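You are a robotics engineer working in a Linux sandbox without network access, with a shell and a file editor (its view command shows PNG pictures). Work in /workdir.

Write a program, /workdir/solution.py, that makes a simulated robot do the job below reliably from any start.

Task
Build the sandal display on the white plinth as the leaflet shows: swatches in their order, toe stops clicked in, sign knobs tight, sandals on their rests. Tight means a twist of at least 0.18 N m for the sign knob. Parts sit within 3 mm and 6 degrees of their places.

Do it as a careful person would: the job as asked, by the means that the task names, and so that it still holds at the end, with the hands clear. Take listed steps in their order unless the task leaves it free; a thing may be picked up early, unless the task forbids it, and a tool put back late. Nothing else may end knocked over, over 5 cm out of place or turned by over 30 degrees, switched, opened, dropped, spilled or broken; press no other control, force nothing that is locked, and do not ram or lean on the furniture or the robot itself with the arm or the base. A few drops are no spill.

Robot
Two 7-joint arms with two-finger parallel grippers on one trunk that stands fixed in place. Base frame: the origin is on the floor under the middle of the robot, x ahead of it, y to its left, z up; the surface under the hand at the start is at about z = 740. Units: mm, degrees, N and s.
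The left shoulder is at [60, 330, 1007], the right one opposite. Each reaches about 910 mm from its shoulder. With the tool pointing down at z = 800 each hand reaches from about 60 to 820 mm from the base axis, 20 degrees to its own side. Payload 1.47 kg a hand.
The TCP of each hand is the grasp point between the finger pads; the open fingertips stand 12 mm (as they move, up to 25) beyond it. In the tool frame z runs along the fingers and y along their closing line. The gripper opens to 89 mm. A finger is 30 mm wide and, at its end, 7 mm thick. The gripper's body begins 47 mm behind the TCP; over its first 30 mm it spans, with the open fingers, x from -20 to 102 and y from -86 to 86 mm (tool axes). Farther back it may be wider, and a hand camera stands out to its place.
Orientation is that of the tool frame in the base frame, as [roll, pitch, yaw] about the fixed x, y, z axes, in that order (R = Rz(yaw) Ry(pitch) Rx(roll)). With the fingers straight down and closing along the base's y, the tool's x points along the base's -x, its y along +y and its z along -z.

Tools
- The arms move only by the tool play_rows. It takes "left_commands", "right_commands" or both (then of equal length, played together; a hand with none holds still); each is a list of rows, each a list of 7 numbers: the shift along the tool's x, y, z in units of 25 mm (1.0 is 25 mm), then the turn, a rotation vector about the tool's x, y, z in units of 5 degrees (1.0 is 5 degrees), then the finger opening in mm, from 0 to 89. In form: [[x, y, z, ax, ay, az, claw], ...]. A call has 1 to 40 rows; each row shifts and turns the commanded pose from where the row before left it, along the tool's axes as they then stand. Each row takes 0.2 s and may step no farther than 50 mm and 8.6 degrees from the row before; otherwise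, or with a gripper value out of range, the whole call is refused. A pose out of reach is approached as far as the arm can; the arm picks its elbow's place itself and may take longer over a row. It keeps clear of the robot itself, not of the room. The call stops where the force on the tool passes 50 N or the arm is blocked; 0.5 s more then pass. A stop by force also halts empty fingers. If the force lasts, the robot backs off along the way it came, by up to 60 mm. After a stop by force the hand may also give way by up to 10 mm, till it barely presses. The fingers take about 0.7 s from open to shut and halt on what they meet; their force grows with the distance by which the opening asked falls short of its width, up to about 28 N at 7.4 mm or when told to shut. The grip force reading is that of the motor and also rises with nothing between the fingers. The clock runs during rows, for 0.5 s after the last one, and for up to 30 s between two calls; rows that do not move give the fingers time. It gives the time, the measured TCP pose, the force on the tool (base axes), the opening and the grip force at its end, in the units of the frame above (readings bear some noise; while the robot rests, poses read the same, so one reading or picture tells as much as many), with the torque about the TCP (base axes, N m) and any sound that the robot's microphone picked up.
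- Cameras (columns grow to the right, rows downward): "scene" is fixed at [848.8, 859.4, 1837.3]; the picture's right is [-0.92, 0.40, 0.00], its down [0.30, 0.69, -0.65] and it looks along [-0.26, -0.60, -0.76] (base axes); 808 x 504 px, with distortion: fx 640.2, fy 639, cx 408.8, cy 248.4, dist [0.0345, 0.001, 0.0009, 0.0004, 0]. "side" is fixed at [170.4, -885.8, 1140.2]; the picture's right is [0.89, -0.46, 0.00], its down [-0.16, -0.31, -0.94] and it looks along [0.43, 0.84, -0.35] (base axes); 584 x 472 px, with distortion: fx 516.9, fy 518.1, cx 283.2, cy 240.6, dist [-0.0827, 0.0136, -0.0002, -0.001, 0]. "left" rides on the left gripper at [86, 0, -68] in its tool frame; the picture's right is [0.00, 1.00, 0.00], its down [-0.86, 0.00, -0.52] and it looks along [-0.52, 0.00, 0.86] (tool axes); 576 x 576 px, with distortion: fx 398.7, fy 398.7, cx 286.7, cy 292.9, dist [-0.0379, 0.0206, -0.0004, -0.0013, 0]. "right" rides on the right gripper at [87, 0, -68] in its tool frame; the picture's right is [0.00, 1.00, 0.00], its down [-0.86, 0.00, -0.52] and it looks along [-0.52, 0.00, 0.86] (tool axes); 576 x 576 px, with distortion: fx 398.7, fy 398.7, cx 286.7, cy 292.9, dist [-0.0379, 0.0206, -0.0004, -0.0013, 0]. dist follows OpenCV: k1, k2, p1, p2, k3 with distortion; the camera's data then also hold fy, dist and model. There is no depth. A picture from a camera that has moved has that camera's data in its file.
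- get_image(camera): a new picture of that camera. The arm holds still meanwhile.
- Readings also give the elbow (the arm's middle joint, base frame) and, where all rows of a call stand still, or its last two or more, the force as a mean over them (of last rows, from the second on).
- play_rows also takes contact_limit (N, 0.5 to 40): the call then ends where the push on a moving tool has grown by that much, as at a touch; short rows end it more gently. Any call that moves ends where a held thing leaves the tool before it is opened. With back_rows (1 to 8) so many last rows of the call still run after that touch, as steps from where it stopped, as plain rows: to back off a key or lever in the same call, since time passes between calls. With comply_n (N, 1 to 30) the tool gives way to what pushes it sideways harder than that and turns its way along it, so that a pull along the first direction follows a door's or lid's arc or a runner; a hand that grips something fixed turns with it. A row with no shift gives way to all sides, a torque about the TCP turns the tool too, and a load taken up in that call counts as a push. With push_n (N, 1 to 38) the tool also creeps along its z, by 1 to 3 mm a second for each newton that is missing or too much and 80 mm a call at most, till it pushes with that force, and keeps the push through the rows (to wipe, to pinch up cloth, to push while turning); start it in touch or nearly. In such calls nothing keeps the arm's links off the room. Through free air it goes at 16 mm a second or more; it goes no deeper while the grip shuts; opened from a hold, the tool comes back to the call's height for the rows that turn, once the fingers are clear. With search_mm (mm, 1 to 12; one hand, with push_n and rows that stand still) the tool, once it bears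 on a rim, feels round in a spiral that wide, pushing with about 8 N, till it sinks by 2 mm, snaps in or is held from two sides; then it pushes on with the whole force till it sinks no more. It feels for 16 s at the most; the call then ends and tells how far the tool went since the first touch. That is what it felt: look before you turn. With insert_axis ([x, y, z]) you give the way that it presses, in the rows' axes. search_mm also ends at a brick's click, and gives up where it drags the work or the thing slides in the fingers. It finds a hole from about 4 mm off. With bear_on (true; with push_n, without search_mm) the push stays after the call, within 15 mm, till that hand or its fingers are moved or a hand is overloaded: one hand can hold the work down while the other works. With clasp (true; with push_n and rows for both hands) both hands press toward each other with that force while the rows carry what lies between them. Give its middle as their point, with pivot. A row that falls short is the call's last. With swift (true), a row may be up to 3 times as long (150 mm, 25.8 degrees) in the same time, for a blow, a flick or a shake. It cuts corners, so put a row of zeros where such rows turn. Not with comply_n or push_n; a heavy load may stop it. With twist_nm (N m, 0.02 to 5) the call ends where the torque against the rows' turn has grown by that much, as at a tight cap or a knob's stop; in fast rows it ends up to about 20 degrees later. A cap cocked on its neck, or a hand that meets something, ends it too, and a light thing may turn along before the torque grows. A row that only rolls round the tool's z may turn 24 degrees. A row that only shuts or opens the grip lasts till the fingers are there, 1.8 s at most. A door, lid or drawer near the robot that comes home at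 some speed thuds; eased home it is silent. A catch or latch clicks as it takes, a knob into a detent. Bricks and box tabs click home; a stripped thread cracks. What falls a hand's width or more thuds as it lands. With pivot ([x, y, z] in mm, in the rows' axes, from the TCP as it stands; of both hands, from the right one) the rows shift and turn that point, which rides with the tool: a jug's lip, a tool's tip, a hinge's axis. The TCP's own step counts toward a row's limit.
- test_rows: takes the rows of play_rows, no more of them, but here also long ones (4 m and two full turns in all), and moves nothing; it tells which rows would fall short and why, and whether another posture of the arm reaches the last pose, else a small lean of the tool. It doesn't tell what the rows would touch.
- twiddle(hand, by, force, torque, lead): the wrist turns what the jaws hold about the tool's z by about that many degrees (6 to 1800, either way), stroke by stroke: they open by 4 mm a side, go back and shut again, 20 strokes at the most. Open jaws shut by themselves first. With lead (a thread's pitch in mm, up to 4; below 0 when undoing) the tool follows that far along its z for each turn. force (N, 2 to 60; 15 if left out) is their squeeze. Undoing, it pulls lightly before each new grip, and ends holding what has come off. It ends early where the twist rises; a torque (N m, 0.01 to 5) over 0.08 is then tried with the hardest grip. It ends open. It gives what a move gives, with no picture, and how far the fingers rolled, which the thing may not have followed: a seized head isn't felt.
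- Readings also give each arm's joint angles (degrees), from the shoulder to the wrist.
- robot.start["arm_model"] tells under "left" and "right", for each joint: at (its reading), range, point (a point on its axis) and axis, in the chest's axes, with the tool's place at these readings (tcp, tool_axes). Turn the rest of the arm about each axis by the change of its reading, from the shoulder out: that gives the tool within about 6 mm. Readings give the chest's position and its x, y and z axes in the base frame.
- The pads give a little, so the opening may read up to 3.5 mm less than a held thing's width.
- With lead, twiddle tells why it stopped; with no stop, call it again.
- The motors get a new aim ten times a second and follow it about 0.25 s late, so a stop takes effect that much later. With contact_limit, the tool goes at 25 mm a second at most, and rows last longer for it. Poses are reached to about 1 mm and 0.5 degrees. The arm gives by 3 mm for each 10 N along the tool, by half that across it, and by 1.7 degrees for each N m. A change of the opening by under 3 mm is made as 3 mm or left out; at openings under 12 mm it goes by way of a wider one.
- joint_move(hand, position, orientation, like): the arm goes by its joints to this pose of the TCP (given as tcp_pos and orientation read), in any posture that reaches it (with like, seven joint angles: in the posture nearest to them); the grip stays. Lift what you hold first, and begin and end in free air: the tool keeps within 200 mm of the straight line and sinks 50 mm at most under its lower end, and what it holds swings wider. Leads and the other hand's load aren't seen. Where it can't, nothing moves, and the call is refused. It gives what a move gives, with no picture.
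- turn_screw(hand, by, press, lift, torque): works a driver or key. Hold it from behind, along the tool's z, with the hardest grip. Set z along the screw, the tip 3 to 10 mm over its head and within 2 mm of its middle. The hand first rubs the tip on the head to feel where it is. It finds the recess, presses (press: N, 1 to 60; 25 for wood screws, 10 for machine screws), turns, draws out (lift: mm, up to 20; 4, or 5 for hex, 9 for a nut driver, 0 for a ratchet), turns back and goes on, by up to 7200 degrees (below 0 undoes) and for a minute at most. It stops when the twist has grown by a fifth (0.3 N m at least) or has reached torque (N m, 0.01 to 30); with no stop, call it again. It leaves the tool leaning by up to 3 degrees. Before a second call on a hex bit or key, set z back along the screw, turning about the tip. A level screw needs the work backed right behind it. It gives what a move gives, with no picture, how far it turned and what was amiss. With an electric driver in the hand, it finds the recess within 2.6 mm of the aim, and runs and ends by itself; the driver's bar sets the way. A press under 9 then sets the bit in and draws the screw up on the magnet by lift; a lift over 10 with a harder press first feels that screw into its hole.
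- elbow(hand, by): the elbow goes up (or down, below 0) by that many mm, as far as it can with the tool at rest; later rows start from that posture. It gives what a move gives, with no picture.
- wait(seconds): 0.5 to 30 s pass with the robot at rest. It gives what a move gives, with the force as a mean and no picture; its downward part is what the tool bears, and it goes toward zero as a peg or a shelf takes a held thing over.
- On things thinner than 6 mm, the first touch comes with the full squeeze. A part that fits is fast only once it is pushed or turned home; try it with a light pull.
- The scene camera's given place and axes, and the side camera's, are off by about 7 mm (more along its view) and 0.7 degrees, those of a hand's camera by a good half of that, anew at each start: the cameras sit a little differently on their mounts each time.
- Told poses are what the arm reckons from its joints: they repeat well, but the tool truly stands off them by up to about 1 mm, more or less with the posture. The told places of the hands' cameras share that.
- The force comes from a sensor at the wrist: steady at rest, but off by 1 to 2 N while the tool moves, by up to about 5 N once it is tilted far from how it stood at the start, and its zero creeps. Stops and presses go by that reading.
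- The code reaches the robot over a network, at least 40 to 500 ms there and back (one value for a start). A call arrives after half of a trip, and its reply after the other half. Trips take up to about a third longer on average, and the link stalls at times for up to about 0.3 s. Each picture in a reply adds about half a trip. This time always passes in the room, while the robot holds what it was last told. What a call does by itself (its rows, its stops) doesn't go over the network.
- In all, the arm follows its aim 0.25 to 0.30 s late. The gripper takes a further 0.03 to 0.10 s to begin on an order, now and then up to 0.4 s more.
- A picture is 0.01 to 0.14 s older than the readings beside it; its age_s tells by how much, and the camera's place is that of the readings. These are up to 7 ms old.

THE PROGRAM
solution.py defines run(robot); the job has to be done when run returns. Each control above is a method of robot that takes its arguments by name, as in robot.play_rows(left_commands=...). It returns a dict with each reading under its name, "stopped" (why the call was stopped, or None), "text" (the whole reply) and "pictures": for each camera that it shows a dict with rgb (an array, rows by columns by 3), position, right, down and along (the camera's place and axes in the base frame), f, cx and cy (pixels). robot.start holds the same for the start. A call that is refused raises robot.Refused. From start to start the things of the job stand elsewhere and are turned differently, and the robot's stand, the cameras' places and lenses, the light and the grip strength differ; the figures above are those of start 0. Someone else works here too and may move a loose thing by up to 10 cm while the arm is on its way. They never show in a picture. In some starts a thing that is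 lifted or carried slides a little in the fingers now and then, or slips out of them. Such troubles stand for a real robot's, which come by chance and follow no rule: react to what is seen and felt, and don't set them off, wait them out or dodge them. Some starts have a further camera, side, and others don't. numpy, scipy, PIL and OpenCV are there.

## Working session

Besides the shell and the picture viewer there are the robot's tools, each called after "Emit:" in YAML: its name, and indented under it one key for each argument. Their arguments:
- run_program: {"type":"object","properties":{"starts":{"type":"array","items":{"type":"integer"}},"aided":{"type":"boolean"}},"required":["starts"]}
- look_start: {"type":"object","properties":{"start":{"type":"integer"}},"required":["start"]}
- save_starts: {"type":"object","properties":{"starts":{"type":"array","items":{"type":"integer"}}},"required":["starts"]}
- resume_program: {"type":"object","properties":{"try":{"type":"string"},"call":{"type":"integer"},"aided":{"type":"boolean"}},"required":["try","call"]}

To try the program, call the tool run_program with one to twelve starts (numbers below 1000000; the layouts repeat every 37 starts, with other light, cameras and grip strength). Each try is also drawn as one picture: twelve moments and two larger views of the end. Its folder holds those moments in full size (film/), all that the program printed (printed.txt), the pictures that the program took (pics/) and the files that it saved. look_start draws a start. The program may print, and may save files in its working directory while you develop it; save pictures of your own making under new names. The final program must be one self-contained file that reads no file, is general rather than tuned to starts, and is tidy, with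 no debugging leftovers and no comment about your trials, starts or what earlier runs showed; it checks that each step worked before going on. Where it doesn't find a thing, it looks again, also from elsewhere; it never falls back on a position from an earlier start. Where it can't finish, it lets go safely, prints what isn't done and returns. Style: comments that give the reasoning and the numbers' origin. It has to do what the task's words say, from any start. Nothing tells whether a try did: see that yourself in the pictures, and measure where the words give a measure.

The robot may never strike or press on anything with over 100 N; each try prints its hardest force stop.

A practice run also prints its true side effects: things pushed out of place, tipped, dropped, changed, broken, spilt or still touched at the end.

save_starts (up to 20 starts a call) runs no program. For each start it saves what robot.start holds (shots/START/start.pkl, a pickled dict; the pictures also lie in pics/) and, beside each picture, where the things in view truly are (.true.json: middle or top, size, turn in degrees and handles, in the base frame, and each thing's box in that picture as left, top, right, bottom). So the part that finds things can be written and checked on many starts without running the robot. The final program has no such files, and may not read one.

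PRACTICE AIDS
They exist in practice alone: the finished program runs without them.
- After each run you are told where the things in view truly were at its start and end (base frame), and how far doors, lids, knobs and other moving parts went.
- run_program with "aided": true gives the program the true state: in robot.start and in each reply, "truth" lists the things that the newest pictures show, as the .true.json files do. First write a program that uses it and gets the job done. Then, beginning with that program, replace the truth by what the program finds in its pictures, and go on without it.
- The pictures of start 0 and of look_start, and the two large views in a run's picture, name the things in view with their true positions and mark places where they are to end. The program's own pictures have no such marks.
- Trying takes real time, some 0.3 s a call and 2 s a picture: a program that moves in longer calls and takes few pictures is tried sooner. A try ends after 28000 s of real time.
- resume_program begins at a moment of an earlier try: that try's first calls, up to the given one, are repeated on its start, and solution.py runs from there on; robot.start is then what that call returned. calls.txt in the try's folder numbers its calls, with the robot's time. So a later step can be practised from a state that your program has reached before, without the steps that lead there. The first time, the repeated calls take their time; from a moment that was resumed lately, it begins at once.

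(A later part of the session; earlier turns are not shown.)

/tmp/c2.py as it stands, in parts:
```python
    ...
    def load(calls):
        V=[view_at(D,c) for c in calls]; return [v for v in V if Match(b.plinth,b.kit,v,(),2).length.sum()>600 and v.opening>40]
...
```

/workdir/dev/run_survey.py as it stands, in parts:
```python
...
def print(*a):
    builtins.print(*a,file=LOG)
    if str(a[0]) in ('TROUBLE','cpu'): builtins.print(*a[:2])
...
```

Emit:
run_program:
  starts: [365,366,367,368,369,370,371,372,373,394]
  aided: false

```text
start 365: the program ran to its end; ended at 2188 s after 1411 calls; force stops 0; side effects: none; picture: runs/048_start365/film.png
truly, at the start (base frame, mm): yellow leather swatch middle [753.0, -145.0, 761.0], turned 90.0 degrees; black leather swatch middle [707.0, -375.0, 761.0], turned -174.0 degrees; green leather swatch middle [728.0, -320.0, 761.0], turned 35.0 degrees; red leather swatch middle [798.0, -203.0, 756.0], turned -68.0 degrees; blue leather swatch middle [805.0, -302.0, 753.0], turned 91.0 degrees; ticket holder middle [814.0, -397.0, 752.0], turned -112.0 degrees; display ticket middle [453.0, 452.0, 773.0], turned -90.0 degrees; short post middle [615.0, 455.0, 787.0], turned 90.0 degrees; shoe rest middle [564.0, 370.0, 781.0], turned -180.0 degrees; sign pole middle [670.0, 455.0, 853.0], turned 90.0 degrees; chalk two-strap sandal middle [565.0, 266.0, 774.0], turned -180.0 degrees; long post middle [615.0, -365.0, 802.0], turned 90.0 degrees; shoe rest middle [564.0, -280.0, 781.0], turned -180.0 degrees; sign pole middle [670.0, -365.0, 853.0], turned 90.0 degrees; chalk two-strap sandal middle [565.0, -175.0, 774.0], turned -180.0 degrees; display sign middle [753.0, 350.0, 777.0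], turned -90.0 degrees
truly, at the end (base frame, mm): yellow leather swatch middle [470.0, 168.0, 769.0], turned 99.0 degrees; black leather swatch middle [516.0, 168.0, 769.0], turned -125.0 degrees; green leather swatch middle [561.0, 168.0, 769.0], turned 94.0 degrees; red leather swatch middle [608.0, 169.0, 769.0], turned 12.0 degrees; blue leather swatch middle [653.0, 168.0, 769.0], turned 41.0 degrees; ticket holder middle [464.0, -68.0, 770.0], turned -90.0 degrees; display ticket middle [464.0, -68.0, 793.0], turned -90.0 degrees; short post middle [594.0, 95.0, 802.0], turned 90.0 degrees; shoe rest middle [572.0, 95.0, 839.0], turned -180.0 degrees; sign pole middle [734.0, 163.0, 867.0], turned 88.0 degrees; chalk two-strap sandal middle [588.0, 96.0, 872.0], turned -180.0 degrees; long post middle [594.0, -5.0, 817.0], turned 90.0 degrees; shoe rest middle [571.0, -4.0, 869.0], turned -180.0 degrees; sign pole middle [734.0, -72.0, 867.0], turned 178.0 degrees; chalk two-strap sandal middle [587.0, -3.0, 902.0], turned -179.0 degrees; display sign middle [734.0, 46.0, 928.0], turned -89.0 degrees
The left sign knob is tight, at 0.28 N m after 6.2 turns.
The right sign knob is tight, at 0.25 N m after 6.2 turns.
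The sandal display is built.

start 366: the program ran to its end; ended at 1737 s after 1133 calls; force stops 0; side effects: none; picture: runs/048_start366/film.png
truly, at the start (base frame, mm): yellow leather swatch middle [726.0, -507.0, 756.0], turned 83.0 degrees; black leather swatch middle [736.0, -456.0, 761.0], turned -11.0 degrees; green leather swatch middle [815.0, -307.0, 753.0], turned 95.0 degrees; red leather swatch middle [787.0, -508.0, 752.0], turned -35.0 degrees; blue leather swatch middle [585.0, -508.0, 756.0], turned -76.0 degrees; ticket holder middle [431.0, -494.0, 762.0], turned -122.0 degrees; display ticket middle [453.0, 352.0, 773.0], turned -90.0 degrees; short post middle [615.0, 355.0, 787.0], turned 90.0 degrees; shoe rest middle [564.0, 270.0, 781.0], turned -180.0 degrees; sign pole middle [670.0, 355.0, 853.0], turned 90.0 degrees; chalk two-strap sandal middle [565.0, 166.0, 774.0], turned -180.0 degrees; long post middle [615.0, -465.0, 802.0], turned 90.0 degrees; shoe rest middle [564.0, -380.0, 781.0], turned -180.0 degrees; sign pole middle [670.0, -465.0, 853.0], turned 90.0 degrees; chalk two-strap sandal middle [548.0, -269.0, 774.0], turned -174.0 degrees; display sign middle [753.0, 250.0, 777.0], turned -90.0 degrees
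truly, at the end (base frame, mm): yellow leather swatch middle [471.0, 68.0, 769.0], turned 118.0 degrees; black leather swatch middle [517.0, 67.0, 769.0], turned -12.0 degrees; green leather swatch middle [563.0, 68.0, 769.0], turned 99.0 degrees; red leather swatch middle [609.0, 69.0, 769.0], turned -7.0 degrees; blue leather swatch middle [654.0, 68.0, 769.0], turned 6.0 degrees; ticket holder middle [463.0, -169.0, 770.0], turned -90.0 degrees; display ticket middle [464.0, -170.0, 793.0], turned -90.0 degrees; short post middle [594.0, -5.0, 802.0], turned 90.0 degrees; shoe rest middle [572.0, -4.0, 839.0], turned -180.0 degrees; sign pole middle [734.0, 63.0, 867.0], turned 87.0 degrees; chalk two-strap sandal middle [589.0, -4.0, 872.0], turned 180.0 degrees; long post middle [594.0, -105.0, 817.0], turned 90.0 degrees; shoe rest middle [571.0, -105.0, 869.0], turned -180.0 degrees; sign pole middle [734.0, -173.0, 867.0], turned 88.0 degrees; chalk two-strap sandal middle [587.0, -105.0, 902.0], turned -179.0 degrees; display sign middle [734.0, -54.0, 928.0], turned -90.0 degrees
The left sign knob is tight, at 0.25 N m after 6.1 turns.
The right sign knob is tight, at 0.25 N m after 6.3 turns.
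The sandal display is built.

start 367: the program ran to its end; ended at 1918 s after 1127 calls; force stops 0; side effects: none; picture: runs/048_start367/film.png
truly, at the start (base frame, mm): yellow leather swatch middle [627.0, -458.0, 756.0], turned 154.0 degrees; black leather swatch middle [750.0, -335.0, 752.0], turned 139.0 degrees; green leather swatch middle [659.0, -180.0, 761.0], turned 94.0 degrees; red leather swatch middle [677.0, -402.0, 761.0], turned 26.0 degrees; blue leather swatch middle [694.0, -303.0, 761.0], turned 80.0 degrees; ticket holder middle [394.0, -471.0, 752.0], turned 4.0 degrees; display ticket middle [403.0, 402.0, 773.0], turned -90.0 degrees; short post middle [565.0, 405.0, 787.0], turned 90.0 degrees; shoe rest middle [514.0, 320.0, 781.0], turned -180.0 degrees; sign pole middle [620.0, 405.0, 853.0], turned 90.0 degrees; chalk two-strap sandal middle [515.0, 216.0, 774.0], turned -180.0 degrees; long post middle [565.0, -415.0, 802.0], turned 90.0 degrees; shoe rest middle [514.0, -330.0, 781.0], turned -180.0 degrees; sign pole middle [620.0, -415.0, 853.0], turned 90.0 degrees; chalk two-strap sandal middle [515.0, -225.0, 774.0], turned -180.0 degrees; display sign middle [672.0, 311.0, 777.0], turned 89.0 degrees
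truly, at the end (base frame, mm): yellow leather swatch middle [420.0, 118.0, 769.0], turned -178.0 degrees; black leather swatch middle [466.0, 118.0, 769.0], turned 144.0 degrees; green leather swatch middle [512.0, 118.0, 769.0], turned 54.0 degrees; red leather swatch middle [558.0, 119.0, 769.0], turned 10.0 degrees; blue leather swatch middle [605.0, 118.0, 769.0], turned 99.0 degrees; ticket holder middle [413.0, -118.0, 770.0], turned 90.0 degrees; display ticket middle [412.0, -119.0, 793.0], turned -90.0 degrees; short post middle [544.0, 45.0, 802.0], turned 90.0 degrees; shoe rest middle [522.0, 45.0, 839.0], turned 180.0 degrees; sign pole middle [684.0, 113.0, 867.0], turned 88.0 degrees; chalk two-strap sandal middle [539.0, 45.0, 872.0], turned 179.0 degrees; long post middle [544.0, -55.0, 817.0], turned 90.0 degrees; shoe rest middle [521.0, -55.0, 869.0], turned 180.0 degrees; sign pole middle [684.0, -123.0, 867.0], turned 87.0 degrees; chalk two-strap sandal middle [536.0, -55.0, 902.0], turned -179.0 degrees; display sign middle [684.0, -6.0, 928.0], turned 90.0 degrees
The left sign knob is tight, at 0.26 N m after 6.1 turns.
The right sign knob is tight, at 0.25 N m after 6.2 turns.
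The sandal display is built.

start 368: the program ran to its end; ended at 1955 s after 1345 calls; force stops 0; side effects: none; picture: runs/048_start368/film.png
truly, at the start (base frame, mm): yellow leather swatch middle [725.0, -243.0, 761.0], turned 46.0 degrees; black leather swatch middle [741.0, -297.0, 761.0], turned 20.0 degrees; green leather swatch middle [799.0, -346.0, 752.0], turned -4.0 degrees; red leather swatch middle [707.0, -458.0, 761.0], turned 22.0 degrees; blue leather swatch middle [753.0, -357.0, 761.0], turned 90.0 degrees; ticket holder middle [556.0, -524.0, 752.0], turned 179.0 degrees; display ticket middle [453.0, 352.0, 773.0], turned -90.0 degrees; short post middle [615.0, 355.0, 787.0], turned 90.0 degrees; shoe rest middle [564.0, 270.0, 781.0], turned -180.0 degrees; sign pole middle [670.0, 355.0, 853.0], turned 90.0 degrees; chalk two-strap sandal middle [565.0, 165.0, 774.0], turned -180.0 degrees; long post middle [615.0, -465.0, 802.0], turned 90.0 degrees; shoe rest middle [564.0, -380.0, 781.0], turned -180.0 degrees; sign pole middle [670.0, -465.0, 853.0], turned 90.0 degrees; chalk two-strap sandal middle [565.0, -275.0, 774.0], turned -180.0 degrees; display sign middle [753.0, 250.0, 777.0], turned -90.0 degrees
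truly, at the end (base frame, mm): yellow leather swatch middle [470.0, 69.0, 769.0], turned 41.0 degrees; black leather swatch middle [517.0, 69.0, 769.0], turned 31.0 degrees; green leather swatch middle [562.0, 69.0, 769.0], turned 7.0 degrees; red leather swatch middle [607.0, 67.0, 769.0], turned 26.0 degrees; blue leather swatch middle [654.0, 68.0, 769.0], turned 101.0 degrees; ticket holder middle [463.0, -168.0, 770.0], turned -90.0 degrees; display ticket middle [462.0, -168.0, 793.0], turned -90.0 degrees; short post middle [594.0, -5.0, 802.0], turned 90.0 degrees; shoe rest middle [572.0, -5.0, 839.0], turned 180.0 degrees; sign pole middle [734.0, 63.0, 867.0], turned -93.0 degrees; chalk two-strap sandal middle [588.0, -6.0, 872.0], turned 180.0 degrees; long post middle [594.0, -105.0, 817.0], turned 90.0 degrees; shoe rest middle [571.0, -105.0, 869.0], turned 180.0 degrees; sign pole middle [734.0, -173.0, 867.0], turned 88.0 degrees; chalk two-strap sandal middle [587.0, -104.0, 902.0], turned 180.0 degrees; display sign middle [734.0, -55.0, 928.0], turned -90.0 degrees
Setback: no grip brings the left sign pole to its place.
Setback: no grip brings the left sign pole to its place.
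The left sign knob is tight, at 0.24 N m after 6.2 turns.
The right sign knob is tight, at 0.25 N m after 6.1 turns.
The sandal display is built.

start 369: the program ran to its end; ended at 2122 s after 1050 calls; force stops 0; side effects: none; picture: runs/048_start369/film.png
truly, at the start (base frame, mm): yellow leather swatch middle [722.0, -283.0, 761.0], turned -52.0 degrees; black leather swatch middle [549.0, -559.0, 752.0], turned -23.0 degrees; green leather swatch middle [718.0, -363.0, 761.0], turned 104.0 degrees; red leather swatch middle [698.0, -490.0, 761.0], turned -58.0 degrees; blue leather swatch middle [676.0, -367.0, 761.0], turned 176.0 degrees; ticket holder middle [359.0, -521.0, 753.0], turned -96.0 degrees; display ticket middle [403.0, 302.0, 773.0], turned -90.0 degrees; short post middle [565.0, 305.0, 787.0], turned 90.0 degrees; shoe rest middle [483.0, 225.0, 773.0], turned 174.0 degrees; sign pole middle [620.0, 305.0, 853.0], turned 90.0 degrees; chalk two-strap sandal middle [515.0, 116.0, 774.0], turned -180.0 degrees; long post middle [565.0, -515.0, 802.0], turned 90.0 degrees; shoe rest middle [514.0, -430.0, 781.0], turned -180.0 degrees; sign pole middle [620.0, -515.0, 853.0], turned 90.0 degrees; chalk two-strap sandal middle [515.0, -325.0, 774.0], turned -180.0 degrees; display sign middle [703.0, 200.0, 777.0], turned -90.0 degrees
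truly, at the end (base frame, mm): yellow leather swatch middle [420.0, 17.0, 769.0], turned -40.0 degrees; black leather swatch middle [466.0, 18.0, 769.0], turned -22.0 degrees; green leather swatch middle [512.0, 17.0, 769.0], turned 109.0 degrees; red leather swatch middle [558.0, 18.0, 769.0], turned -60.0 degrees; blue leather swatch middle [605.0, 17.0, 769.0], turned 174.0 degrees; ticket holder middle [413.0, -219.0, 770.0], turned -90.0 degrees; display ticket middle [413.0, -219.0, 793.0], turned -90.0 degrees; short post middle [544.0, -55.0, 802.0], turned 90.0 degrees; shoe rest middle [522.0, -55.0, 839.0], turned 180.0 degrees; sign pole middle [684.0, 13.0, 867.0], turned 88.0 degrees; chalk two-strap sandal middle [539.0, -54.0, 872.0], turned 180.0 degrees; long post middle [544.0, -155.0, 817.0], turned 90.0 degrees; shoe rest middle [521.0, -156.0, 869.0], turned 180.0 degrees; sign pole middle [684.0, -223.0, 867.0], turned 87.0 degrees; chalk two-strap sandal middle [538.0, -157.0, 902.0], turned -180.0 degrees; display sign middle [685.0, -104.0, 928.0], turned -90.0 degrees
Setback: the left shoe rest is not where it was.
The left sign knob is tight, at 0.29 N m after 6.1 turns.
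The right sign knob is tight, at 0.25 N m after 6.4 turns.
The sandal display is built.

start 370: the program ran to its end; ended at 1608 s after 954 calls; force stops 0; side effects: none; picture: runs/048_start370/film.png
truly, at the start (base frame, mm): yellow leather swatch middle [748.0, -318.0, 756.0], turned -67.0 degrees; black leather swatch middle [697.0, -458.0, 756.0], turned -175.0 degrees; green leather swatch middle [729.0, -259.0, 761.0], turned 122.0 degrees; red leather swatch middle [661.0, -412.0, 761.0], turned -15.0 degrees; blue leather swatch middle [680.0, -236.0, 761.0], turned 175.0 degrees; ticket holder middle [380.0, -443.0, 762.0], turned -142.0 degrees; display ticket middle [403.0, 402.0, 773.0], turned -90.0 degrees; short post middle [565.0, 405.0, 787.0], turned 90.0 degrees; shoe rest middle [514.0, 320.0, 781.0], turned -180.0 degrees; sign pole middle [620.0, 405.0, 853.0], turned 90.0 degrees; chalk two-strap sandal middle [515.0, 216.0, 774.0], turned -180.0 degrees; long post middle [565.0, -415.0, 802.0], turned 90.0 degrees; shoe rest middle [514.0, -330.0, 781.0], turned -180.0 degrees; sign pole middle [620.0, -415.0, 853.0], turned 90.0 degrees; chalk two-strap sandal middle [515.0, -225.0, 774.0], turned -180.0 degrees; display sign middle [703.0, 300.0, 777.0], turned -90.0 degrees
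truly, at the end (base frame, mm): yellow leather swatch middle [420.0, 118.0, 769.0], turned -33.0 degrees; black leather swatch middle [466.0, 118.0, 769.0], turned -143.0 degrees; green leather swatch middle [512.0, 118.0, 769.0], turned 129.0 degrees; red leather swatch middle [558.0, 117.0, 769.0], turned -24.0 degrees; blue leather swatch middle [605.0, 118.0, 769.0], turned -161.0 degrees; ticket holder middle [414.0, -119.0, 770.0], turned -89.0 degrees; display ticket middle [414.0, -120.0, 793.0], turned -89.0 degrees; short post middle [544.0, 45.0, 802.0], turned 90.0 degrees; shoe rest middle [522.0, 45.0, 839.0], turned -180.0 degrees; sign pole middle [684.0, 113.0, 867.0], turned 88.0 degrees; chalk two-strap sandal middle [538.0, 46.0, 872.0], turned 180.0 degrees; long post middle [544.0, -55.0, 817.0], turned 90.0 degrees; shoe rest middle [521.0, -55.0, 869.0], turned -180.0 degrees; sign pole middle [684.0, -123.0, 867.0], turned 87.0 degrees; chalk two-strap sandal middle [538.0, -56.0, 902.0], turned -180.0 degrees; display sign middle [685.0, -4.0, 928.0], turned -90.0 degrees
The left sign knob is tight, at 0.25 N m after 6.1 turns.
The right sign knob is tight, at 0.25 N m after 6.1 turns.
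The sandal display is built.

start 371: the program ran to its end; ended at 1745 s after 1041 calls; force stops 0; side effects: none; picture: runs/048_start371/film.png
truly, at the start (base frame, mm): yellow leather swatch middle [670.0, -467.0, 761.0], turned -91.0 degrees; black leather swatch middle [664.0, -375.0, 761.0], turned 170.0 degrees; green leather swatch middle [721.0, -278.0, 761.0], turned 158.0 degrees; red leather swatch middle [761.0, -491.0, 753.0], turned 90.0 degrees; blue leather swatch middle [749.0, -437.0, 752.0], turned 102.0 degrees; ticket holder middle [361.0, -421.0, 753.0], turned 87.0 degrees; display ticket middle [403.0, 352.0, 773.0], turned -90.0 degrees; short post middle [565.0, 355.0, 787.0], turned 90.0 degrees; shoe rest middle [514.0, 270.0, 781.0], turned -180.0 degrees; sign pole middle [620.0, 355.0, 853.0], turned 90.0 degrees; chalk two-strap sandal middle [515.0, 166.0, 774.0], turned -180.0 degrees; long post middle [565.0, -465.0, 802.0], turned 90.0 degrees; shoe rest middle [514.0, -380.0, 781.0], turned -180.0 degrees; sign pole middle [620.0, -465.0, 853.0], turned 90.0 degrees; chalk two-strap sandal middle [515.0, -275.0, 774.0], turned -180.0 degrees; display sign middle [703.0, 250.0, 777.0], turned -90.0 degrees
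truly, at the end (base frame, mm): yellow leather swatch middle [421.0, 69.0, 769.0], turned -98.0 degrees; black leather swatch middle [466.0, 69.0, 769.0], turned 168.0 degrees; green leather swatch middle [512.0, 68.0, 769.0], turned 170.0 degrees; red leather swatch middle [557.0, 68.0, 769.0], turned 171.0 degrees; blue leather swatch middle [604.0, 68.0, 769.0], turned 105.0 degrees; ticket holder middle [413.0, -169.0, 770.0], turned 90.0 degrees; display ticket middle [412.0, -169.0, 793.0], turned -90.0 degrees; short post middle [544.0, -5.0, 802.0], turned 90.0 degrees; shoe rest middle [522.0, -5.0, 839.0], turned 180.0 degrees; sign pole middle [684.0, 63.0, 867.0], turned 88.0 degrees; chalk two-strap sandal middle [537.0, -6.0, 872.0], turned 180.0 degrees; long post middle [543.0, -104.0, 817.0], turned 90.0 degrees; shoe rest middle [521.0, -104.0, 869.0], turned 180.0 degrees; sign pole middle [684.0, -173.0, 867.0], turned 87.0 degrees; chalk two-strap sandal middle [536.0, -104.0, 902.0], turned -179.0 degrees; display sign middle [685.0, -54.0, 928.0], turned -90.0 degrees
The left sign knob is tight, at 0.26 N m after 6.1 turns.
The right sign knob is tight, at 0.24 N m after 6.2 turns.
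The sandal display is built.

start 372: the program ran to its end; ended at 1717 s after 948 calls; force stops 0; side effects: none; picture: runs/048_start372/film.png
truly, at the start (base frame, mm): yellow leather swatch middle [621.0, -265.0, 761.0], turned -15.0 degrees; black leather swatch middle [603.0, -313.0, 761.0], turned 90.0 degrees; green leather swatch middle [567.0, -151.0, 761.0], turned 122.0 degrees; red leather swatch middle [534.0, -410.0, 752.0], turned 28.0 degrees; blue leather swatch middle [410.0, -418.0, 753.0], turned 2.0 degrees; ticket holder middle [302.0, -360.0, 762.0], turned -90.0 degrees; display ticket middle [303.0, 452.0, 773.0], turned -90.0 degrees; short post middle [465.0, 455.0, 787.0], turned 90.0 degrees; shoe rest middle [414.0, 370.0, 781.0], turned -180.0 degrees; sign pole middle [520.0, 455.0, 853.0], turned 90.0 degrees; chalk two-strap sandal middle [415.0, 266.0, 774.0], turned -180.0 degrees; long post middle [465.0, -365.0, 802.0], turned 90.0 degrees; shoe rest middle [414.0, -280.0, 781.0], turned -180.0 degrees; sign pole middle [520.0, -365.0, 853.0], turned 90.0 degrees; chalk two-strap sandal middle [415.0, -175.0, 774.0], turned -180.0 degrees; display sign middle [603.0, 350.0, 777.0], turned -90.0 degrees
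truly, at the end (base frame, mm): yellow leather swatch middle [320.0, 168.0, 769.0], turned -7.0 degrees; black leather swatch middle [366.0, 168.0, 769.0], turned 92.0 degrees; green leather swatch middle [411.0, 167.0, 769.0], turned 117.0 degrees; red leather swatch middle [458.0, 168.0, 769.0], turned 107.0 degrees; blue leather swatch middle [504.0, 167.0, 769.0], turned -69.0 degrees; ticket holder middle [313.0, -68.0, 770.0], turned -90.0 degrees; display ticket middle [313.0, -68.0, 793.0], turned -90.0 degrees; short post middle [444.0, 95.0, 802.0], turned 90.0 degrees; shoe rest middle [422.0, 95.0, 839.0], turned 180.0 degrees; sign pole middle [584.0, 163.0, 867.0], turned 88.0 degrees; chalk two-strap sandal middle [439.0, 94.0, 872.0], turned 180.0 degrees; long post middle [444.0, -5.0, 817.0], turned 90.0 degrees; shoe rest middle [421.0, -5.0, 869.0], turned 180.0 degrees; sign pole middle [584.0, -73.0, 867.0], turned 87.0 degrees; chalk two-strap sandal middle [436.0, -4.0, 902.0], turned -179.0 degrees; display sign middle [584.0, 45.0, 928.0], turned -90.0 degrees
The left sign knob is tight, at 0.26 N m after 6.2 turns.
The right sign knob is tight, at 0.24 N m after 6.2 turns.
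The sandal display is built.

start 373: the program ran to its end; ended at 1789 s after 930 calls; force stops 0; side effects: none; picture: runs/048_start373/film.png
truly, at the start (base frame, mm): yellow leather swatch middle [662.0, -238.0, 761.0], turned 138.0 degrees; black leather swatch middle [636.0, -420.0, 761.0], turned -84.0 degrees; green leather swatch middle [698.0, -323.0, 756.0], turned -100.0 degrees; red leather swatch middle [565.0, -459.0, 752.0], turned -70.0 degrees; blue leather swatch middle [646.0, -283.0, 761.0], turned -174.0 degrees; ticket holder middle [497.0, -466.0, 757.0], turned -25.0 degrees; display ticket middle [353.0, 402.0, 773.0], turned -90.0 degrees; short post middle [515.0, 405.0, 787.0], turned 90.0 degrees; shoe rest middle [464.0, 320.0, 781.0], turned -180.0 degrees; sign pole middle [570.0, 405.0, 853.0], turned 90.0 degrees; chalk two-strap sandal middle [465.0, 216.0, 774.0], turned -180.0 degrees; long post middle [515.0, -415.0, 802.0], turned 90.0 degrees; shoe rest middle [464.0, -330.0, 781.0], turned -180.0 degrees; sign pole middle [570.0, -415.0, 853.0], turned 90.0 degrees; chalk two-strap sandal middle [465.0, -225.0, 774.0], turned -180.0 degrees; display sign middle [653.0, 300.0, 777.0], turned -90.0 degrees
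truly, at the end (base frame, mm): yellow leather swatch middle [370.0, 117.0, 769.0], turned 140.0 degrees; black leather swatch middle [415.0, 118.0, 769.0], turned -80.0 degrees; green leather swatch middle [461.0, 118.0, 769.0], turned -85.0 degrees; red leather swatch middle [507.0, 117.0, 769.0], turned -71.0 degrees; blue leather swatch middle [553.0, 118.0, 769.0], turned -166.0 degrees; ticket holder middle [364.0, -120.0, 770.0], turned 90.0 degrees; display ticket middle [363.0, -121.0, 793.0], turned -90.0 degrees; short post middle [494.0, 45.0, 802.0], turned 90.0 degrees; shoe rest middle [472.0, 44.0, 839.0], turned -180.0 degrees; sign pole middle [634.0, 112.0, 867.0], turned 89.0 degrees; chalk two-strap sandal middle [487.0, 43.0, 872.0], turned 180.0 degrees; long post middle [494.0, -56.0, 817.0], turned 90.0 degrees; shoe rest middle [471.0, -55.0, 869.0], turned -180.0 degrees; sign pole middle [634.0, -123.0, 867.0], turned 88.0 degrees; chalk two-strap sandal middle [487.0, -55.0, 902.0], turned -179.0 degrees; display sign middle [634.0, -5.0, 928.0], turned -90.0 degrees
The left sign knob is tight, at 0.28 N m after 6.2 turns.
The right sign knob is tight, at 0.25 N m after 6.1 turns.
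The sandal display is built.

start 394: the program ran to its end; ended at 1695 s after 1016 calls; force stops 0; side effects: none; picture: runs/048_start394/film.png
truly, at the start (base frame, mm): yellow leather swatch middle [681.0, -179.0, 761.0], turned -172.0 degrees; black leather swatch middle [733.0, -393.0, 761.0], turned -102.0 degrees; green leather swatch middle [692.0, -259.0, 761.0], turned 3.0 degrees; red leather swatch middle [666.0, -431.0, 761.0], turned -104.0 degrees; blue leather swatch middle [703.0, -307.0, 761.0], turned 90.0 degrees; ticket holder middle [417.0, -476.0, 752.0], turned 178.0 degrees; display ticket middle [403.0, 402.0, 773.0], turned -90.0 degrees; short post middle [565.0, 405.0, 787.0], turned 90.0 degrees; shoe rest middle [514.0, 320.0, 781.0], turned -180.0 degrees; sign pole middle [620.0, 405.0, 853.0], turned 90.0 degrees; chalk two-strap sandal middle [515.0, 216.0, 774.0], turned -180.0 degrees; long post middle [565.0, -415.0, 802.0], turned 90.0 degrees; shoe rest middle [514.0, -330.0, 781.0], turned -180.0 degrees; sign pole middle [620.0, -415.0, 853.0], turned 90.0 degrees; chalk two-strap sandal middle [515.0, -225.0, 774.0], turned -180.0 degrees; display sign middle [703.0, 300.0, 777.0], turned -90.0 degrees
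truly, at the end (base frame, mm): yellow leather swatch middle [420.0, 119.0, 769.0], turned -178.0 degrees; black leather swatch middle [466.0, 118.0, 769.0], turned -95.0 degrees; green leather swatch middle [513.0, 118.0, 769.0], turned 2.0 degrees; red leather swatch middle [559.0, 119.0, 769.0], turned -128.0 degrees; blue leather swatch middle [604.0, 118.0, 769.0], turned 90.0 degrees; ticket holder middle [413.0, -119.0, 770.0], turned -90.0 degrees; display ticket middle [413.0, -120.0, 793.0], turned -90.0 degrees; short post middle [544.0, 45.0, 802.0], turned 90.0 degrees; shoe rest middle [522.0, 45.0, 839.0], turned -180.0 degrees; sign pole middle [684.0, 113.0, 867.0], turned 88.0 degrees; chalk two-strap sandal middle [539.0, 44.0, 872.0], turned 179.0 degrees; long post middle [544.0, -55.0, 817.0], turned 90.0 degrees; shoe rest middle [521.0, -55.0, 869.0], turned -180.0 degrees; sign pole middle [684.0, -122.0, 867.0], turned 88.0 degrees; chalk two-strap sandal middle [537.0, -54.0, 902.0], turned -179.0 degrees; display sign middle [685.0, -4.0, 928.0], turned -90.0 degrees
Setback: the right arm did not get there: stopped in row 1 (right hand): the held thing left the tool; the commanded pose is now the measured one.
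The left sign knob is tight, at 0.28 N m after 6.1 turns.
The right sign knob is tight, at 0.24 N m after 6.1 turns.
The sandal display is built.
```

```bash
cd /workdir && cmp solution.py /tmp/final_v4.py && python - <<'E'
import numpy as np
# true end positions as told by run 048; kit centre from the left pole's start
R={365:((595,45),"470 168 516 168 561 168 608 169 653 168 464 -68 464 -68 594 95 572 95 734 163 588 96 594 -5 571 -4 734 -72 587 -3 734 46"),
366:((595,-55),"471 68 517 67 563 68 609 69 654 68 463 -169 464 -170 594 -5 572 -4 734 63 589 -4 594 -105 571 -105 734 -173 587 -105 734 -54"),
367:((545,-5),"420 118 466 118 512 118 558 119 605 118 413 -118 412 -119 544 45 522 45 684 113 539 45 544 -55 521 -55 684 -123 536 -55 684 -6"),
368:((595,-55),"470 69 517 69 562 69 607 67 654 68 463 -168 462 -168 594 -5 572 -5 734 63 588 -6 594 -105 571 -105 734 -173 587 -104 734 -55"),
369:((545,-105),"420 17 466 18 512 17 558 18 605 17 413 -219 413 -219 544 -55 522 -55 684 13 539 -54 544 -155 521 -156 684 -223 538 -157 685 -104"),
370:((545,-5),"420 118 466 118 512 118 558 117 605 118 414 -119 414 -120 544 45 522 45 684 113 538 46 544 -55 521 -55 684 -123 538 -56 685 -4"),
371:((545,-55),"421 69 466 69 512 68 557 68 604 68 413 -169 412 -169 544 -5 522 -5 684 63 537 -6 543 -104 521 -104 684 -173 536 -104 685 -54"),
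372:((445,45),"320 168 366 168 411 167 458 168 504 167 313 -68 313 -68 444 95 422 95 584 163 439 94 444 -5 421 -5 584 -73 436 -4 584 45"),
373:((495,-5),"370 117 415 118 461 118 507 117 553 118 364 -120 363 -121 494 45 472 44 634 112 487 43 494 -56 471 -55 634 -123 487 -55 634 -5"),
394:((545,-5),"420 119 466 118 513 118 559 119 604 118 413 -119 413 -120 544 45 522 45 684 113 539 44 544 -55 521 -55 684 -122 537 -54 685 -4")}
names="yel blk grn red blu holder ticket postL restL poleL sandL postR restR poleR sandR sign".split()
nom=np.array([(-125,122.7),(-79,122.7),(-33,122.7),(13,122.7),(59,122.7),(-132,-114),(-132,-114),(-1,50),(-23.5,50),(139,118),(-7.5,50),(-1,-50),(-23.5,-50),(139,-118),(-7.5,-50),(139,0)])
for s,(k,t) in R.items():
    d=np.linalg.norm(np.array(t.split(),float).reshape(-1,2)-k-nom,axis=1); i=d.argmax(); print(s,'worst',names[i],d[i].round(1),'sandals',d[[10,14]].round(1))
E
python - <<'E'
import cv2,glob,numpy as np
ims=[]
for d in sorted(glob.glob('/workdir/runs/048_*')):
    im=cv2.imread(d+'/film.png'); im=im[600:,:640].copy()
    f=sorted(glob.glob(d+'/pics/*.png'),key=lambda p:int(p.split('/')[-1].split('_')[0]))
    for p in (f[-3],):
        a=cv2.resize(((cv2.imread(p)/255.)**0.7*255).astype(np.uint8),(380,380),interpolation=cv2.INTER_AREA); cv2.putText(a,d[-3:],(4,18),0,0.6,(255,0,255),2); ims.append(a)
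cv2.imwrite('/workdir/v/s.png',np.vstack([np.hstack(ims[:5]),np.hstack(ims[5:])]))
E
```

```text
365 worst sandR 2.1 sandals [1.1 2.1]
366 worst sandL 1.8 sandals [1.8 0.5]
367 worst sandL 1.5 sandals [1.5 1.5]
368 worst blk 1.6 sandals [1.1 1.1]
369 worst sandR 2.1 sandals [1.8 2.1]
370 worst ticket 1.4 sandals [1.1 1.1]
371 worst sandR 1.8 sandals [1.1 1.8]
372 worst sandL 1.8 sandals [1.8 1.8]
373 worst sandL 2.1 sandals [2.1 0.5]
394 worst sandL 1.8 sandals [1.8 1.1]
```

View /workdir/v/s.png

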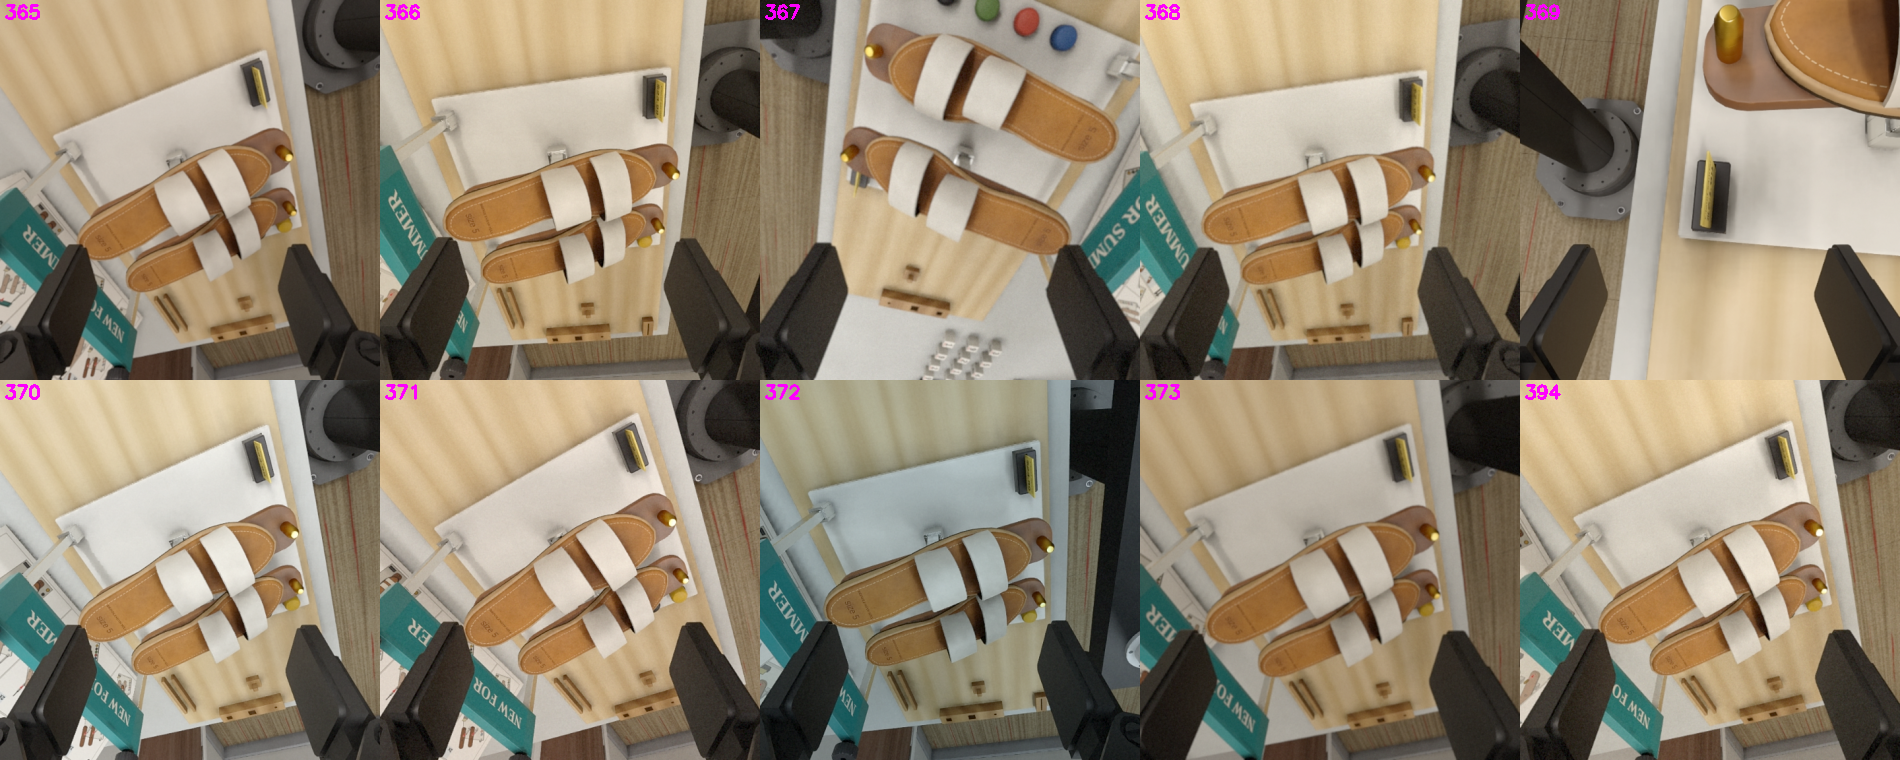

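```bash
cd /workdir && python - <<'E'
import glob,os,json,numpy as np
f=sorted(glob.glob('/workdir/runs/048_start368/pics/*.png'),key=lambda p:int(os.path.basename(p).split('_')[0]))
print(len(f))
for i,p in enumerate(f):
    if i>len(f)-62 and i<len(f)-18:
        c=json.load(open(p[:-4]+'.json')); print(i,os.path.basename(p),np.round(np.array(c['position'])-(595,-55,765)),np.round(c['along'],2))
E
grep -n "left the tool" runs/048_start394/calls.txt | head -3; head -3 runs/048_start394/calls.txt; ls runs/048_start394/pics/*.png | wc -l
```

```text
166
105 745_left.png [-80. -51. 246.] [ 0.57  0.44 -0.69]
106 749_left.png [ 96. 387. 246.] [ 0.11 -0.71 -0.69]
107 753_left.png [138. 276. 276.] [-0.09 -0.18 -0.98]
108 756_left.png [-27. 397. 174.] [ 0.5  -0.6  -0.62]
109 759_left.png [-43. 274. 304.] [ 0.04 -0.19 -0.98]
110 762_left.png [ 91. 415. 198.] [-0.4  -0.67 -0.63]
111 767_left.png [ 91. 217. 125.] [-0.52  0.03 -0.85]
112 773_left.png [ 76. 250.  97.] [-0.52  0.04 -0.86]
113 779_left.png [ 76. 248. 128.] [-0.52  0.05 -0.85]
114 782_left.png [  7.  -4. 380.] [-0.01  0.   -1.  ]
115 786_left.png [-180.  -79.  326.] [ 0.47  0.2  -0.86]
116 789_left.png [112. 171. 275.] [ 0.    0.2  -0.98]
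117 792_left.png [-90. 138. 175.] [ 0.71  0.31 -0.63]
118 798_left.png [110. 236. 150.] [ 0.04 -0.43 -0.9 ]
119 805_left.png [-42. 180. 118.] [-0.33  0.   -0.94]
120 812_left.png [-86. 172. 275.] [ 0.15  0.03 -0.99]
121 815_left.png [ 85. 357. 172.] [-0.46 -0.63 -0.63]
122 819_left.png [ 99. 179.  83.] [-0.83 -0.   -0.56]
123 826_left.png [ 88. 118. 269.] [ 0.56 -0.   -0.83]
124 828_left.png [ 88. 119. 294.] [ 0.56 -0.   -0.83]
125 831_right.png [  38. -117.  283.] [ 0.35  0.84 -0.41]
126 850_left.png [ 48. 116. 247.] [ 0.55  0.01 -0.83]
127 853_left.png [  8.  -1. 381.] [-0.02 -0.   -1.  ]
128 857_left.png [-180.  -79.  325.] [ 0.47  0.21 -0.86]
129 865_right.png [  80. -409.  259.] [-0.02 -0.   -1.  ]
130 871_right.png [ 167. -118.  276.] [-0.01  0.   -1.  ]
131 881_right.png [ 143. -117.  269.] [-0.02 -0.   -1.  ]
132 887_left.png [123. 336. 328.] [ 0.11 -0.1  -0.99]
133 890_left.png [  7. 105. 213.] [ 0.48  0.62 -0.62]
134 895_left.png [156. 379. 183.] [ 0.02 -0.33 -0.94]
135 902_left.png [140.  39. 390.] [-0.   -0.33 -0.94]
136 911_left.png [138.  76. 335.] [ 0.   -0.33 -0.94]
137 915_left.png [ 49. 133. 360.] [ 0.39 -0.08 -0.92]
138 920_left.png [117. 207. 361.] [ 0.1  -0.4  -0.91]
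139 923_left.png [-97. 428. 160.] [-0.02 -0.15 -0.99]
140 926_left.png [-114.  272.   97.] [ 0.09  0.78 -0.62]
141 930_left.png [-68. 393. 155.] [-0.18  0.05 -0.98]
142 936_left.png [182.  91. 345.] [-0.17  0.1  -0.98]
143 951_left.png [169. 101. 368.] [-0.17  0.1  -0.98]
144 955_left.png [170. 132. 365.] [-0.17 -0.09 -0.98]
145 1152_right.png [  46. -120.  360.] [ 0.4   0.02 -0.92]
146 1156_right.png [ 104. -203.  360.] [ 0.15  0.37 -0.92]
147 1159_right.png [ -88. -413.  158.] [ 0.01  0.15 -0.99]
1 2.1 s test_rows
2 5.8 s play_rows
3 7.2 s elbow
164
```

```bash
cd /workdir && cmp solution.py /tmp/final_v4.py && echo identical && python -m py_compile solution.py && wc -l solution.py && grep -nE "open\(|pickle|truth|imwrite|\.save\(" solution.py | head; ls -d /workdir/*/048* /workdir/048* 2>/dev/null | head -20
```

```text
identical
3086 solution.py
/workdir/runs/048_start365
/workdir/runs/048_start366
/workdir/runs/048_start367
/workdir/runs/048_start368
/workdir/runs/048_start369
/workdir/runs/048_start370
/workdir/runs/048_start371
/workdir/runs/048_start372
/workdir/runs/048_start373
/workdir/runs/048_start394
```

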